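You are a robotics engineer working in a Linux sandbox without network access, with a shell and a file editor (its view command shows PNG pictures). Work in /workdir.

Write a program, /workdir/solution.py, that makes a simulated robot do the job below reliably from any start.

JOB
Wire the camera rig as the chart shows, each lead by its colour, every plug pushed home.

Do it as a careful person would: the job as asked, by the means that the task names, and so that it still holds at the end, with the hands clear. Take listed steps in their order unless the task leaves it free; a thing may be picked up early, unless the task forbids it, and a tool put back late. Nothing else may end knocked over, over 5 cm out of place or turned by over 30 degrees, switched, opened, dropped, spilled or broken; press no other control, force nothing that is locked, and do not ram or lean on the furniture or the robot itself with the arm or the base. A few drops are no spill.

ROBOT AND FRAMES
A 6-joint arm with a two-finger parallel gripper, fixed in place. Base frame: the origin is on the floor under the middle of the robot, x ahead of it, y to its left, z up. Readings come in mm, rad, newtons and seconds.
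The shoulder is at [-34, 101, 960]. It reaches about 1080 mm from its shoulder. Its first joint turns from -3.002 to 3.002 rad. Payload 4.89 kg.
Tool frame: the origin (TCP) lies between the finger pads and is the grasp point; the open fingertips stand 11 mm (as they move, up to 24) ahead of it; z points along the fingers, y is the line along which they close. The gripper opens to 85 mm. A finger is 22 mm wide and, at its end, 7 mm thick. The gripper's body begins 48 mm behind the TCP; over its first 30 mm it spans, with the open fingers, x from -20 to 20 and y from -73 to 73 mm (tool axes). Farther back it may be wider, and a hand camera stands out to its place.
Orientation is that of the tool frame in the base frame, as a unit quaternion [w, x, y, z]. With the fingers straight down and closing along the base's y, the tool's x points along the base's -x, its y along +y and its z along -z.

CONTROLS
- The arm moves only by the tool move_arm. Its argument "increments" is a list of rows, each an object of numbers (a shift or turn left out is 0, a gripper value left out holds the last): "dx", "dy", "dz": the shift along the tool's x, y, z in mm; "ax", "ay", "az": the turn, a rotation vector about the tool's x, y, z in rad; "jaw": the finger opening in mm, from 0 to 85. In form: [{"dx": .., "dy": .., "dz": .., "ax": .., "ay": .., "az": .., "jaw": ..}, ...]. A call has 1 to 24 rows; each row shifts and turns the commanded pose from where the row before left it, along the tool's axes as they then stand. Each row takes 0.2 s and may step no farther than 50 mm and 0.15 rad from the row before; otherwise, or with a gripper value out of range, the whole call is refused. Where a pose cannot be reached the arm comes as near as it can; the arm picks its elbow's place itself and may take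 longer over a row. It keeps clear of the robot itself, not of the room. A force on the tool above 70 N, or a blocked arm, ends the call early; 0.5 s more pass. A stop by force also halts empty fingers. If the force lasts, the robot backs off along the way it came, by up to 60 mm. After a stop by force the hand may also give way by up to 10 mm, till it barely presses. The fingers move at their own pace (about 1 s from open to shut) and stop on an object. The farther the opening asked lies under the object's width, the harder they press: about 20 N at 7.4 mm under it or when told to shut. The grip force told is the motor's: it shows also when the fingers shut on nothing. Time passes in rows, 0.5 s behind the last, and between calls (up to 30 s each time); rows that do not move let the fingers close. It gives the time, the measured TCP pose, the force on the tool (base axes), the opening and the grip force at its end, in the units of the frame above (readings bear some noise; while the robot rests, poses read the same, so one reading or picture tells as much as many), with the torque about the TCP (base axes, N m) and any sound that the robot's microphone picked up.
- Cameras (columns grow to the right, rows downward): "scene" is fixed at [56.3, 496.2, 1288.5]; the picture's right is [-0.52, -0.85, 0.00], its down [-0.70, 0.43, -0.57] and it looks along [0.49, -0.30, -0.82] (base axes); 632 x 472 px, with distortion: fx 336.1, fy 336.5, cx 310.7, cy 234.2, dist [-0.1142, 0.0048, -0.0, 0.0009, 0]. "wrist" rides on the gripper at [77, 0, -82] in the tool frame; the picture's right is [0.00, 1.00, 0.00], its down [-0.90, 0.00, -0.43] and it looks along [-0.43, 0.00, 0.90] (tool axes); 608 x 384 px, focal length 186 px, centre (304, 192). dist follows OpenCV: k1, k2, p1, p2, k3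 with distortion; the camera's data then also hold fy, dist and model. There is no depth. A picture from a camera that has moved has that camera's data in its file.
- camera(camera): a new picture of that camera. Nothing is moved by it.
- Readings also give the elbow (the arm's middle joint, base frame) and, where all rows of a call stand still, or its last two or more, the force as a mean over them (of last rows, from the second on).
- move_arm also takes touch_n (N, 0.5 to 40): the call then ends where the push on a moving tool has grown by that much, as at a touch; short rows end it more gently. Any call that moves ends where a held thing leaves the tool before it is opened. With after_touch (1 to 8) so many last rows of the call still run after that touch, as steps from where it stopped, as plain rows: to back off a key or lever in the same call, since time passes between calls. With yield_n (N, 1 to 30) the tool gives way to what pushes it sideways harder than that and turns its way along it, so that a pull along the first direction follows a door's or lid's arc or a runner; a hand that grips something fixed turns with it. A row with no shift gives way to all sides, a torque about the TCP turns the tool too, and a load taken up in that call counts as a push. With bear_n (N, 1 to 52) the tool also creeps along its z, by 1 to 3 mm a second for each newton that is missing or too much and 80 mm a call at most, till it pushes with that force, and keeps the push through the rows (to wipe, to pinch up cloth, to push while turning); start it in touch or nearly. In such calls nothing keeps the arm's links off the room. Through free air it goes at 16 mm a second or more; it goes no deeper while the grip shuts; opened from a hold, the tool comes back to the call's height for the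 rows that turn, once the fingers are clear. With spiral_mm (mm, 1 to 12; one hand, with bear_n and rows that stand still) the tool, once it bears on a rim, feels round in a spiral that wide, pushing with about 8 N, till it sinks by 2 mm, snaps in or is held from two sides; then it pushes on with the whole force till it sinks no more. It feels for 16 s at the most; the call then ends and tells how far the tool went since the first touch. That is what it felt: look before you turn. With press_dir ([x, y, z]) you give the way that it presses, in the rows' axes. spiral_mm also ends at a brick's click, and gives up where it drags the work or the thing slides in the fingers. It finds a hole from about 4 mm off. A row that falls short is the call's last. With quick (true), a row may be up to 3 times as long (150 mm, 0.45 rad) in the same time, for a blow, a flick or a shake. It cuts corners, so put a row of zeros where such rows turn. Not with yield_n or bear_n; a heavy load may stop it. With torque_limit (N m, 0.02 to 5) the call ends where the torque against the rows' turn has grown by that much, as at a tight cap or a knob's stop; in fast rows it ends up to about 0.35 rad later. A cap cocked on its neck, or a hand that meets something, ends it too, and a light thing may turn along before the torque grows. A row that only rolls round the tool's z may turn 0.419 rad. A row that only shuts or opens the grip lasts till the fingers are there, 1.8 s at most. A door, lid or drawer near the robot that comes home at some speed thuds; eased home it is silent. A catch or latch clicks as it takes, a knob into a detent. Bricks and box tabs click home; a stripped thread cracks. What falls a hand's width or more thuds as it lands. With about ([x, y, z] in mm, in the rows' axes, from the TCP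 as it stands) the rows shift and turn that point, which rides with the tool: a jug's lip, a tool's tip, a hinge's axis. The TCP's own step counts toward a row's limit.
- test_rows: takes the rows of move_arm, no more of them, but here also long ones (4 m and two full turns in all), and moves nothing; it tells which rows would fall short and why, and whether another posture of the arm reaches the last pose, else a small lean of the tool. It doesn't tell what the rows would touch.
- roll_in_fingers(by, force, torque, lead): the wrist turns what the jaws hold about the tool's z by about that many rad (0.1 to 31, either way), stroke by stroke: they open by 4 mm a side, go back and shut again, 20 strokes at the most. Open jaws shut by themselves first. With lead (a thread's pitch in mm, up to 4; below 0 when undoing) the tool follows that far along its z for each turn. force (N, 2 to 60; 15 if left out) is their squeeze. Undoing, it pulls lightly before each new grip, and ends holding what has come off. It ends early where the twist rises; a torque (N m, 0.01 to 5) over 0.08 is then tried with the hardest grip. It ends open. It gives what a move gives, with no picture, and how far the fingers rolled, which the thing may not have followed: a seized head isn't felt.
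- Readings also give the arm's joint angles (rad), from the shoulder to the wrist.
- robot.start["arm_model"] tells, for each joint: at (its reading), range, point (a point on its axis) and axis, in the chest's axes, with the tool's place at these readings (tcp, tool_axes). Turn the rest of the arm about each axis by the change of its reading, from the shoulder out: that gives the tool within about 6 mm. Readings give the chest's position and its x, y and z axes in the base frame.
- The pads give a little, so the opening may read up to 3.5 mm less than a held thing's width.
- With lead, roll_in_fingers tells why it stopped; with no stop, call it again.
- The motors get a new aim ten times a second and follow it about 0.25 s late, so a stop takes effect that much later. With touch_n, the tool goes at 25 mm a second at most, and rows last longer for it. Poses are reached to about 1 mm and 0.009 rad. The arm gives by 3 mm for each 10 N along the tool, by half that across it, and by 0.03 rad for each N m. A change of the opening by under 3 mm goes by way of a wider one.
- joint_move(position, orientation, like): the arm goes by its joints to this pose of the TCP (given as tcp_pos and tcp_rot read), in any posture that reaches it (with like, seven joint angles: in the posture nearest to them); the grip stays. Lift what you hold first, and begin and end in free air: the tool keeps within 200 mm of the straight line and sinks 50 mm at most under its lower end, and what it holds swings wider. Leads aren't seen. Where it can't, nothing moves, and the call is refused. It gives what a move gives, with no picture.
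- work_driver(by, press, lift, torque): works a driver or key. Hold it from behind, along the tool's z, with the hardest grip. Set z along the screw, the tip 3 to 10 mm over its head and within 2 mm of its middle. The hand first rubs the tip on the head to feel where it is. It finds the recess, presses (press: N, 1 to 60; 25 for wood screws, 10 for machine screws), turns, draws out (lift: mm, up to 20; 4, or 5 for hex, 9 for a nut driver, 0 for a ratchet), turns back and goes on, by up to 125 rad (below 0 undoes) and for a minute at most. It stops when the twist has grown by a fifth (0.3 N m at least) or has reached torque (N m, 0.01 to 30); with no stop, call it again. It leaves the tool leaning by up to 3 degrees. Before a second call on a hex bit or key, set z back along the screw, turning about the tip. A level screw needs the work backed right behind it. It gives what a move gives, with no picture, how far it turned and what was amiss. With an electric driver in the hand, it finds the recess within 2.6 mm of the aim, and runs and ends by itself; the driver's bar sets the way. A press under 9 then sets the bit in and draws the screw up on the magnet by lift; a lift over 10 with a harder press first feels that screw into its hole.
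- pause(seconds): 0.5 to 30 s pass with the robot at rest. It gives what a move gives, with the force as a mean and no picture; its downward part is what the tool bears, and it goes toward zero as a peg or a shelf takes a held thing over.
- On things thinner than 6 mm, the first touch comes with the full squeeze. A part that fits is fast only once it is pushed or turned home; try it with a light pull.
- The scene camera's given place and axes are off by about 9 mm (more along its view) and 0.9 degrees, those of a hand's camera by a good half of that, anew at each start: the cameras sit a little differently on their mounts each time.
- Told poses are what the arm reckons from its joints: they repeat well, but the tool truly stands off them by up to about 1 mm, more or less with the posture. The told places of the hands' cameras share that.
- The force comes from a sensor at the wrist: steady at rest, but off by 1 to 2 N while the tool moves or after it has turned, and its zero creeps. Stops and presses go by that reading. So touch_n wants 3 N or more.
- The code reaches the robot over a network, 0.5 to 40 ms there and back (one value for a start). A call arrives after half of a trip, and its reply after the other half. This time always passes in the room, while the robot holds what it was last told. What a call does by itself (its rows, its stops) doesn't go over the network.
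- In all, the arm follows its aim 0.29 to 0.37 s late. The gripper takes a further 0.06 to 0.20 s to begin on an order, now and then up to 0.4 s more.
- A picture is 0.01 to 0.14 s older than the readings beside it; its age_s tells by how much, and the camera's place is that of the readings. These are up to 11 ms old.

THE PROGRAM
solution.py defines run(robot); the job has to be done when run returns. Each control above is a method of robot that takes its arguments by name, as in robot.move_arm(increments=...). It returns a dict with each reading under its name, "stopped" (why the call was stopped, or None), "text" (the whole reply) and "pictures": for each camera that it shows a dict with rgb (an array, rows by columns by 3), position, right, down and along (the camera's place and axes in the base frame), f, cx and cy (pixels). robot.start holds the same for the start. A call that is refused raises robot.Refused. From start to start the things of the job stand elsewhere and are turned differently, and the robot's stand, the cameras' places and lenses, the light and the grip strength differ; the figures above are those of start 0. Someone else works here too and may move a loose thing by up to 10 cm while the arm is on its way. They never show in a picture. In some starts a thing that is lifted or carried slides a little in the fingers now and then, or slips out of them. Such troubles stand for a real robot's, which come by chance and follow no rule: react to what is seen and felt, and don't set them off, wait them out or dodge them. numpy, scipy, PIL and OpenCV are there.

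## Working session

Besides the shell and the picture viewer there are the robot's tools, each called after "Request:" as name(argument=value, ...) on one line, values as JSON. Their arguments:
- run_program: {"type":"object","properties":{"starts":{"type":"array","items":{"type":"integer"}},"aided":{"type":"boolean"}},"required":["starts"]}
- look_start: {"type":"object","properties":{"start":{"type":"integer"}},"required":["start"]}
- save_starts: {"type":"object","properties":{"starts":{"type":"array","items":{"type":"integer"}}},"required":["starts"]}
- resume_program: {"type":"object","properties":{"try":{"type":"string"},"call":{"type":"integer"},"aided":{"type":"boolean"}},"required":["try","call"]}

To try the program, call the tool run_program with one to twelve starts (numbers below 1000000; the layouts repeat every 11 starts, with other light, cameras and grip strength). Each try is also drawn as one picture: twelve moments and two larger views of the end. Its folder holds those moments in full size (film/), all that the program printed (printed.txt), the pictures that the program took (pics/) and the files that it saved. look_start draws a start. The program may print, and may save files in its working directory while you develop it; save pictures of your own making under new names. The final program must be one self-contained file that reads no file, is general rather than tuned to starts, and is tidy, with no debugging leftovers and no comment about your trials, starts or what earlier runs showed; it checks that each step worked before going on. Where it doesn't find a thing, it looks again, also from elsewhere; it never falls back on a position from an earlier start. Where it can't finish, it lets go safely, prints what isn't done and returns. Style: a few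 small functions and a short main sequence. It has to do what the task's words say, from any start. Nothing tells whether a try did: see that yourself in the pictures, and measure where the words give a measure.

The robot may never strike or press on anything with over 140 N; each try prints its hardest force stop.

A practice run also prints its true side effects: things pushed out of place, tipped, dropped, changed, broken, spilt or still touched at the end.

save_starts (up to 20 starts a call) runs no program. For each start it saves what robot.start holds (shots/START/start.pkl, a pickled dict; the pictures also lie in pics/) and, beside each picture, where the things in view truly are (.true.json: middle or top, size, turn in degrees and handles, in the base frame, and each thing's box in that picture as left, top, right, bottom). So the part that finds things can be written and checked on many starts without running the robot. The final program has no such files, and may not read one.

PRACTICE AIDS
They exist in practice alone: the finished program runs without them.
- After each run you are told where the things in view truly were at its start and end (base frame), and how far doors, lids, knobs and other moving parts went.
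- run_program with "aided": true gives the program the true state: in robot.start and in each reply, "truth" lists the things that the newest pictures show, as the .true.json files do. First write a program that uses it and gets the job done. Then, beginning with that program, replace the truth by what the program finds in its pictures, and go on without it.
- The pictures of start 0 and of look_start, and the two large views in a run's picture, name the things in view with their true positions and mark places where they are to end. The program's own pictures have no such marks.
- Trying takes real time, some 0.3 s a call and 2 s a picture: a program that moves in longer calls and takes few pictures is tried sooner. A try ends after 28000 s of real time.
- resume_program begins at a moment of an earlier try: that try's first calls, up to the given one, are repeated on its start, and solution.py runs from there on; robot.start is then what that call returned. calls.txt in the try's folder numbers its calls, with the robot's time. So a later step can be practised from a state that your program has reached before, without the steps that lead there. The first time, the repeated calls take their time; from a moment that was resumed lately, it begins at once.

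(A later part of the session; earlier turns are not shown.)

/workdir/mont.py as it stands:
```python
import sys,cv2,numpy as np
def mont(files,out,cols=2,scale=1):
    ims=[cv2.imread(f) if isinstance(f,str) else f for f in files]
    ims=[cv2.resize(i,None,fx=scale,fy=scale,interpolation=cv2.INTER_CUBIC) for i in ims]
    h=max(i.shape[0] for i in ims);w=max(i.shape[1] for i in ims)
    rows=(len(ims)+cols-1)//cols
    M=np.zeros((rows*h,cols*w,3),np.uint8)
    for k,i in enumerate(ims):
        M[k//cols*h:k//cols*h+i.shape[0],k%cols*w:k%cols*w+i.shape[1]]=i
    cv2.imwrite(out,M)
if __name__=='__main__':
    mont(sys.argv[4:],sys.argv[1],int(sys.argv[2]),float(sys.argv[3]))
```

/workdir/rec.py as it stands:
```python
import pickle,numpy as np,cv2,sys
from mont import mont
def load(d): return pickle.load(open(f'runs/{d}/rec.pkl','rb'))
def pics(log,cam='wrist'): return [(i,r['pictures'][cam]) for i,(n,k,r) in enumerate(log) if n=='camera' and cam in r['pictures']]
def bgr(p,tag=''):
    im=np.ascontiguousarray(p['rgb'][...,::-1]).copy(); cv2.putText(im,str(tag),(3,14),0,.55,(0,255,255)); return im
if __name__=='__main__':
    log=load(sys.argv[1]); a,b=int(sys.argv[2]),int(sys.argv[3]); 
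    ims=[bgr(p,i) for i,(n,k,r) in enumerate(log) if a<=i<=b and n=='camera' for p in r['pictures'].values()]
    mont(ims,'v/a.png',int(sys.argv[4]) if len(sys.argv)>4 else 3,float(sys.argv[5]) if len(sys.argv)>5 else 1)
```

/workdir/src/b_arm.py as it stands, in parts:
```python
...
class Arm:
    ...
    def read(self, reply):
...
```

```bash
cd /workdir; head -42 runs/008_start1/log.txt | cut -c1-200; echo; cut -c1-200 runs/008_start9/log.txt | head -90; echo;  head -14 runs/008_start10/log.txt | cut -c1-200
```

```text
cal [571.2  92.8 784.3   0.1  -2.7  -4.4 -10.4  -0.   -0.    0. ] [11, 10, 10, 11, 10, 10] 0.2157818519791233
[37] 46s []
   r31 r33 o50 o50 y60 y60 g34 g62 b66 b68 p60 p54 {'red': 0, 'orange': 1, 'yellow': 0, 'green': 0, 'blue': 0, 'purple': 0}
   seen blue [ 518.5 -217.1  746.7 -163.9    1.3    2.2] m0.635 [np.float64(1.0), np.float64(1.0)]
   lean 1.1 crowd 0.00 0.00
   to 0 [666.2 494.8 747.3] lean 1.1 under 4.5
   reach [80, 257, 411, 409, 441, 470, 337]
   blade [[0.3799999952316284, 0.029999999329447746], [0.41999998688697815, 0.05000000074505806]]
   square [0.1 0.  0. ]
   in 0 yaw 1.57 snap depth 8.0 sank 8.2 [0.3 3.2] 14.1
[72] 115s [0]
   b132 b103 
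   seen blue [682.5 482.2 747.3  55.8   0.9  -1. ] m0.162 [np.float64(1.0), np.float64(1.0)]
   lean None crowd 0.00 0.00
   lean 0 crowd 0.00 0.00
   shift to [630. 495. 747.] 125.0
   [83] STOP stopped in row 4: the force on the tool changed by as much as was asked; the commanded pose now lies on the ro
[97] 156s [0]
   b137 
   seen blue [621.9 498.4 749.9 104.2   1.6  20.6] m0.136 [np.float64(1.0), np.float64(1.0)]
   lean False crowd 0.00 0.00
   shift to [630. 495. 747.] 121.0
   [108] STOP stopped in row 4: the force on the tool changed by as much as was asked; the commanded pose now lies on the ro
[122] 193s [0]
   b137 
   seen blue [629.7 496.2 749.4 116.5   0.9  20. ] m0.141 [np.float64(1.0), np.float64(1.0)]
   lean False crowd 0.00 0.00
   shift to [630. 495. 747.] 116.0
   [133] STOP stopped in row 4: the force on the tool changed by as much as was asked; the commanded pose now lies on the ro
[147] 229s [0]
   b136 
   seen blue [630.2 495.8 749.1 114.    1.1  19.1] m0.136 [np.float64(1.0), np.float64(1.0)]
   lean False crowd 0.00 0.00
   shift to [642. 495. 747.] 114.0
   [158] STOP stopped in row 4: the force on the tool changed by as much as was asked; the commanded pose now lies on the ro
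[172] 266s [0]
   b137 
   seen blue [641.2 496.6 749.9 109.8   1.1  19.3] m0.139 [np.float64(1.0), np.float64(1.0)]
   lean False crowd 0.00 0.00
   shift to [666. 495. 747.] 110.0
   [183] STOP stopped in row 4: the force on the tool changed by as much as was asked; the commanded pose now lies on the ro
[197] 302s [0]

cal [611.7  73.1 783.8  -0.   -2.4  -2.6  -4.1  -0.    0.   -0. ] [12, 10, 10, 12, 9, 10] 0.23823830039376812
[37] 43s []
   r54 r28 o59 o59 y54 y53 g30 g51 b68 b68 p54 p54 {'red': 0, 'orange': 0, 'yellow': 0, 'green': 0, 'blue': 0, 'purple': 0}
   seen blue [ 551.  -226.6  746.8 -167.1    1.     0.8] m0.679 [np.float64(1.0), np.float64(1.0)]
   lean 1.1 crowd 0.00 0.00
   to 6 [594.7 471.1 746.8] lean 1.1 under 4.5
   reach [83, 268, 417, 459, 449, 436, 462]
   blade [[0.41999998688697815, 0.0], [0.4099999964237213, 0.3100000023841858]]
   square [ 0.3 -0.   0. ]
   in 6 yaw 1.57 snap depth 5.7 sank 8.2 [-0.5  1.8] 14.0
[72] 108s [6]
   b137 
   seen blue [618.5 440.1 746.7 123.3   1.6  -1.7] m0.155 [np.float64(1.0), np.float64(1.0)]
   lean 0.8 crowd 0.00 0.00
   to 0 None lean 0.8 under 4.5
   blade [[0.7799999713897705, 0.029999999329447746], [0.7400000095367432, 0.17000000178813934]]
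   square [0.5 0.2 0. ]
   in 0 yaw 1.57 snap depth 7.4 sank 7.2 [-0.6  1.3] 14.0
[104] 162s [0, 6]
   r54 r54 o60 o57 y52 y54 g10 g18 p54 p54 {'red': 0, 'orange': 0, 'yellow': 0, 'green': 2, 'blue': 0, 'purple': 0}
   seen orange [554.2 383.9 746.4 177.9   0.6  -0.2] m0.739 [np.float64(1.0), np.float64(1.0)]
   lean 1.1 crowd 0.00 0.00
   to 11 [ 582.7 -308.9  746.8] lean 1.1 under 4.5
   reach [89, 241, 382, 436, 449, 459, 457]
   square [0.2 0.1 0. ]
   in 11 yaw -1.18 snap depth 11.1 sank 14.6 [ 0.8 -3.1] 14.0
[138] 230s [0, 6, 11]
   o137 o102 
   seen orange [ 619.5 -280.1  747.2 -133.9    1.3    1.4] m0.152 [np.float64(1.0), np.float64(1.0)]
   lean 0.8 crowd 0.00 0.00
   to 4 None lean 0.8 under 4.5
   square [ 0.6 -0.3  0. ]
   in 4 yaw -0.39 snap depth 11.3 sank 6.8 [-0.1 -0.9] 14.0
[169] 281s [0, 4, 6, 11]
   r44 r26 y53 y54 g10 g13 p54 p54 {'red': 0, 'orange': 0, 'yellow': 0, 'green': 2, 'blue': 0, 'purple': 0}
   seen purple [ 660.9  498.8  746.4 -147.9    0.8    0.6] m0.771 [np.float64(1.0), np.float64(1.0)]
   lean None crowd 0.00 0.00
   lean 0 crowd 0.00 0.00
   shift to [655. 483. 747.] 143.0
   [180] STOP stopped in row 4: the force on the tool changed by as much as was asked; the commanded pose now lies on the ro
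[194] 318s [0, 4, 6, 11]
   r43 r25 y52 y53 g20 g22 p60 p54 {'red': 0, 'orange': 0, 'yellow': 0, 'green': 1, 'blue': 0, 'purple': 0}
   seen purple [650.7 484.8 746.8 162.2   0.8  -1.3] m0.251 [np.float64(1.0), np.float64(1.0)]
   lean 0.8 crowd 0.00 0.00
   to 8 [774.7 399.1 746.8] lean 0.8 under 4.5
   reach [-100, 305, 381, 281]
   square [-0.1 -0.3  0. ]
   in 8 yaw 1.18 snap depth 12.2 sank 6.6 [-0.2  0.3] 14.0
[227] 375s [0, 4, 6, 8, 11]
   p130 
   seen purple [793.3 391.3 746.5  83.5   2.   -7.2] m0.155 [np.float64(1.0), np.float64(1.0)]
   lean None crowd 0.00 0.00
   lean 0 crowd 0.00 0.00
   shift to [571. 315. 747.] -173.0
   [239] STOP stopped in row 4: the force on the tool changed by as much as was asked; the commanded pose now lies on the ro
[253] 414s [0, 4, 6, 8, 11]
   p133 
   seen purple [578.2 308.3 748.2 169.8   5.2   1.4] m0.154 [np.float64(1.0), np.float64(1.0)]
   lean 0.95 crowd 0.00 0.00
   to 3 None lean 0.95 under 4.5
   square [0.1 0.  0. ]
   in 3 yaw 0.00 snap depth 12.0 sank 7.9 [ 0.5 -0.9] 14.0
[286] 472s [0, 3, 4, 6, 8, 11]
   r44 r26 y54 y54 g18 g43 {'red': 0, 'orange': 0, 'yellow': 0, 'green': 1, 'blue': 0, 'purple': 0}
   seen yellow [ 757.8 -377.4  747.1 -166.4    0.5    0.8] m0.735 [np.float64(1.0), np.float64(1.0)]
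   lean None crowd 0.00 0.00
   lean 0 crowd 0.00 0.00
   shift to [ 739. -393.  747.] -132.0
   [297] STOP stopped in row 4: the force on the tool changed by as much as was asked; the commanded pose now lies on the ro
[311] 508s [0, 3, 4, 6, 8, 11]
   r25 r46 y58 y57 g18 g43 {'red': 0, 'orange': 0, 'yellow': 0, 'green': 1, 'blue': 0, 'purple': 0}
   seen yellow [ 740.6 -392.2  746.9 -149.     0.5    1.9] m0.266 [np.float64(1.0), np.float64(1.0)]
   lean 0.8 crowd 0.00 0.00
   to 7 [774.7 471.1 746.8] lean 0.8 under 4.5
   reach [-100, 286, 277, 458, 448, 435, 281]
   square [-0.4 -0.1  0. ]
   in 7 yaw 0.39 snap depth 12.0 sank 9.8 [ 0.2 -0.3] 14.0
[346] 570s [0, 3, 4, 6, 7, 8, 11]
   y129 
   seen yellow [804.6 443.8 746.8  88.9   1.5  -4.7] m0.156 [np.float64(1.0), np.float64(1.0)]
   lean None crowd 0.00 0.00
   lean 0 crowd 0.00 0.00
   shift to [775. 411. 747.] -14.0
[373] 615s [0, 3, 4, 6, 7, 8, 11]
   y132 
   seen yellow [772.7 423.4 749.1  23.8   1.5 -19.9] m0.154 [np.float64(1.0), np.float64(1.0)]
   lean False crowd 0.00 0.00
   shift to [751. 411. 747.] -11.0
   [384] STOP stopped in row 4: the force on the tool changed by as much as was asked; the commanded pose now lies on the ro
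[398] 650s [0, 3, 4, 6, 7, 8, 11]

cal [715.3  65.9 783.9  -0.1   2.8   3.2   1.5  -0.   -0.   -0. ] [9, 10, 11, 12, 8, 9] 0.2548740824539642
[37] 43s []
   r59 r57 o57 o59 y54 y54 g53 g33 b62 b62 p54 p54 {'red': 0, 'orange': 0, 'yellow': 0, 'green': 0, 'blue': 0, 'purple': 0}
   seen blue [ 766.8 -280.4  746.9  146.1    0.3   -1.4] m0.794 [np.float64(1.0), np.float64(1.0)]
   lean None crowd 0.00 0.00
   lean 0 crowd 0.00 0.00
   shift to [ 764. -275.  747.] 77.0
[62] 83s []
   r58 r58 o60 o58 y34 y34 g52 g33 b67 b62 p54 p54 {'red': 0, 'orange': 0, 'yellow': 2, 'green': 0, 'blue': 0, 'purple': 0}
   seen blue [ 762.3 -273.   746.9   93.     0.8   -7.6] m1.224 [np.float64(1.0), np.float64(1.0)]
   lean 0.95 crowd 0.00 0.00
   to 6 [920.3 504.9 746.9] lean 0.95 under 4.5
   reach [94, 283, 364, 455, 442, 427, -100]
   [74] SHORT ['out of reach, approached as far as the arm can: row 22 (row 22: joint 3 at its end (1 is at the shoulder); short by 11.0 mm and 0.0 rad)']
```

```bash
cd /workdir; cat > sv.py <<'E'
# montage of the middle survey view at each step, plus optional extra calls
from rec import *
import re
d=sys.argv[1]; log=load(d)
steps=[int(m) for m in re.findall(r'^\[(\d+)\]',open(f'runs/{d}/log.txt').read(),re.M)]+[len(log)]
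sel=eval('steps[%s]'%sys.argv[2]) if len(sys.argv)>2 else steps
ims=[]
for s in sel:
    P=[i for i,p in pics(log) if i<s]
    im=bgr(log[P[-3]][2]['pictures']['wrist'],''); im=im[20:220,60:548]
    im=(255*(im/255.)**.75).astype(np.uint8); cv2.putText(im,str(s),(3,14),0,.55,(0,255,255)); ims.append(im)
mont(ims,'v/a.png',int(sys.argv[3]) if len(sys.argv)>3 else 3,float(sys.argv[4]) if len(sys.argv)>4 else 1.1)
E
python3 sv.py 008_start9 1:13; python3 - <<'E'
import pickle
log=pickle.load(open('/workdir/runs/008_start9/rec.pkl','rb'))
print(log[180][2]['stopped'])
for i in range(176,184):
    n,k,r=log[i]
    if n=='move_arm': print(i,r['tcp_pos'],r['force'],r['width'],len(k['increments']))
log=pickle.load(open('/workdir/runs/008_start10/rec.pkl','rb'))
print(log[74][2]['text'][-600:], log[74][2].keys(), log[74][2]['stopped'])
E
tail -22 runs/008_start9/log.txt | cut -c1-170 | head -12
```

```text
stopped in row 4: the force on the tool changed by as much as was asked; the commanded pose now lies on the row's line, as far along as the tool got
176 [661.2, 499.0, 767.0] [0.1, 0.2, -0.1] 22.3 4
177 [661.2, 499.0, 767.0] [0.1, 0.4, -0.1] 14.0 1
179 [654.8, 483.0, 778.4] [-1.1, 1.5, 0.2] 14.0 23
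180 [654.9, 483.0, 766.9] [-0.5, 0.2, 0.0] 14.0 4
181 [654.8, 483.0, 766.9] [-0.1, -0.1, 0.3] 22.9 1
182 [654.7, 483.1, 847.2] [-0.1, -0.2, -0.9] 22.9 5
183 [654.8, 483.1, 933.9] [-0.6, 0.4, -1.0] 22.9 2
clock: 119.2
tcp_pos: [847.7, 464.8, 1231.9]
tcp_rot: [0.273, -0.118, 0.954, 0.036]
force: [-0.9, -0.8, 0.4]
ft_torque: [-0.06, 0.02, 0.03]
width: 14.0
grasp_force: 28.9
joint angles: [0.408, 0.967, 0.0, 0.117, 1.634, 1.651, 0.14]
elbow: [378.0, 145.0, 1202.0]
out of reach, approached as far as the arm can: row 22 (row 22: joint 3 at its end (1 is at the shoulder); short by 11.0 mm and 0.0 rad)
joints allow a turn about the tool's z of: [2.793, -3.142]
chest position: [-0.1, -0.1, 960.0]
chest axes: [[1.0, 0.0, 0.0], [0.0, 1.0, 0.0], [0.0, 0.0, 1.0]] dict_keys(['stopped', 'text', 'clock', 'tcp_pos', 'tcp_rot', 'force', 'ft_torque', 'width', 'grasp_force', 'joint angles', 'elbow', 'out of reach, approached as far as the arm can', "joints allow a turn about the tool's z of", 'chest position', 'chest axes', 'pictures']) None
           ~~~~~~^^^^^^^^^^^^^^^^^^^^^^^^^
  File "solution.py", line 1041, in handle
    plug, views = inspect(arm, scene, plug)
                  ~~~~~~~^^^^^^^^^^^^^^^^^^
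  File "solution.py", line 849, in inspect
    travel(arm, scene, pose, AJAR, 62)
    ~~~~~~^^^^^^^^^^^^^^^^^^^^^^^^^^^^
  File "solution.py", line 687, in travel
    return arm.move(*route(scene, arm.pose, goal, opening, height), jaw=opening, rest=1, **options)
           ~~~~~~~~^^^^^^^^^^^^^^^^^^^^^^^^^^^^^^^^^^^^^^^^^^^^^^^^^^^^^^^^^^^^^^^^^^^^^^^^^^^^^^^^
  File "solution.py", line 126, in move
    if not self.read(self.robot.move_arm(increments=rows, **options)):
```

View /workdir/v/a.png

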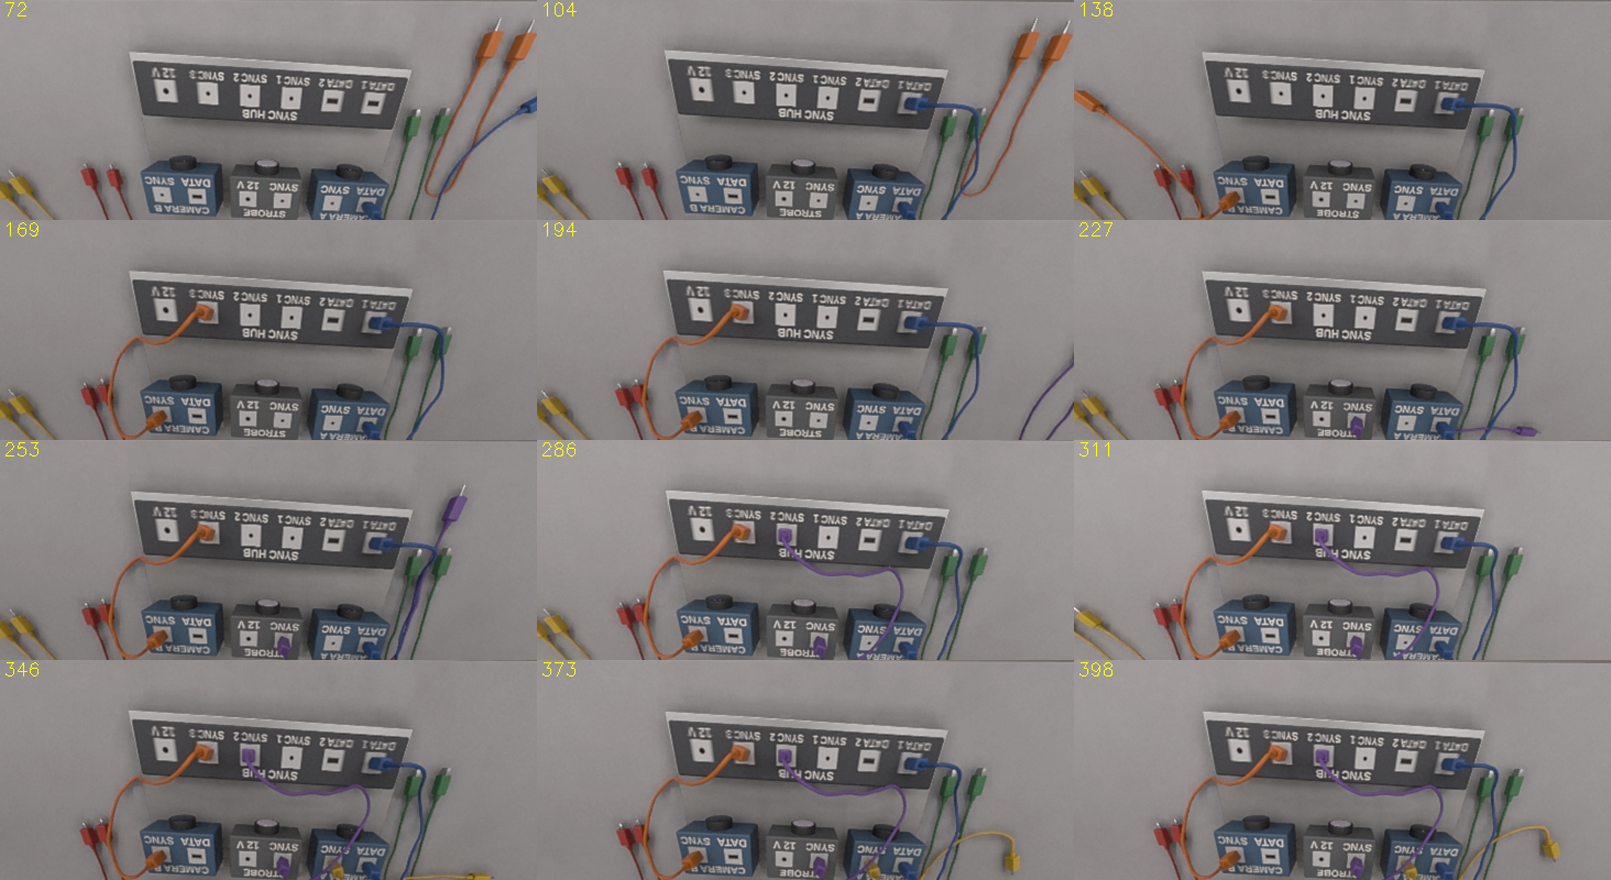

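```bash
cd /workdir; python3 - <<'E'
from rec import *
log=load('008_start9')
P=pics(log); S=pics(log,'scene')
ims=[]
for s in (227,286,346,398):
    Q=[p for i,p in P if i<s]
    ims.append(bgr(Q[-3],s)[30:300,130:560])
for i,p in S[:4]: ims.append(cv2.resize(bgr(p,i),None,fx=.68,fy=.68))
for i,p in S[:4]: ims.append(bgr(log[i-1][2]['pictures']['wrist'],i)[:270,90:520])
ims=[(255*(im/255.)**.75).astype(np.uint8) for im in ims]
mont(ims,'v/a.png',4,1)
E
grep -n "SHORT\|^\[" runs/008_start9/log.txt | tail -8 | cut -c1-250; tail -32 runs/008_start9/log.txt | head -8 | cut -c1-200
```

```text
70:[311] 508s [0, 3, 4, 6, 8, 11]
78:[346] 570s [0, 3, 4, 6, 7, 8, 11]
84:[373] 615s [0, 3, 4, 6, 7, 8, 11]
90:[398] 650s [0, 3, 4, 6, 7, 8, 11]
96:[425] 695s [0, 3, 4, 6, 7, 8, 11]
102:[451] 737s [0, 3, 4, 6, 7, 8, 11]
107:[477] 776s [0, 3, 4, 6, 7, 8, 11]
109:   [477] SHORT ['out of reach, approached as far as the arm can: row 21 (row 21: joint 3 at its end (1 is at the shoulder); short by 22.0 mm and 0.07 rad)']
   shift to [871. 387. 747.] -31.0
[477] 776s [0, 3, 4, 6, 7, 8, 11]
   y135 
   [477] SHORT ['out of reach, approached as far as the arm can: row 21 (row 21: joint 3 at its end (1 is at the shoulder); short by 22.0 mm and 0.07 rad)']
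Traceback (most recent call last):
  File "solution.py", line 1096, in run
    _run(REC)
    ~~~~^^^^^
```

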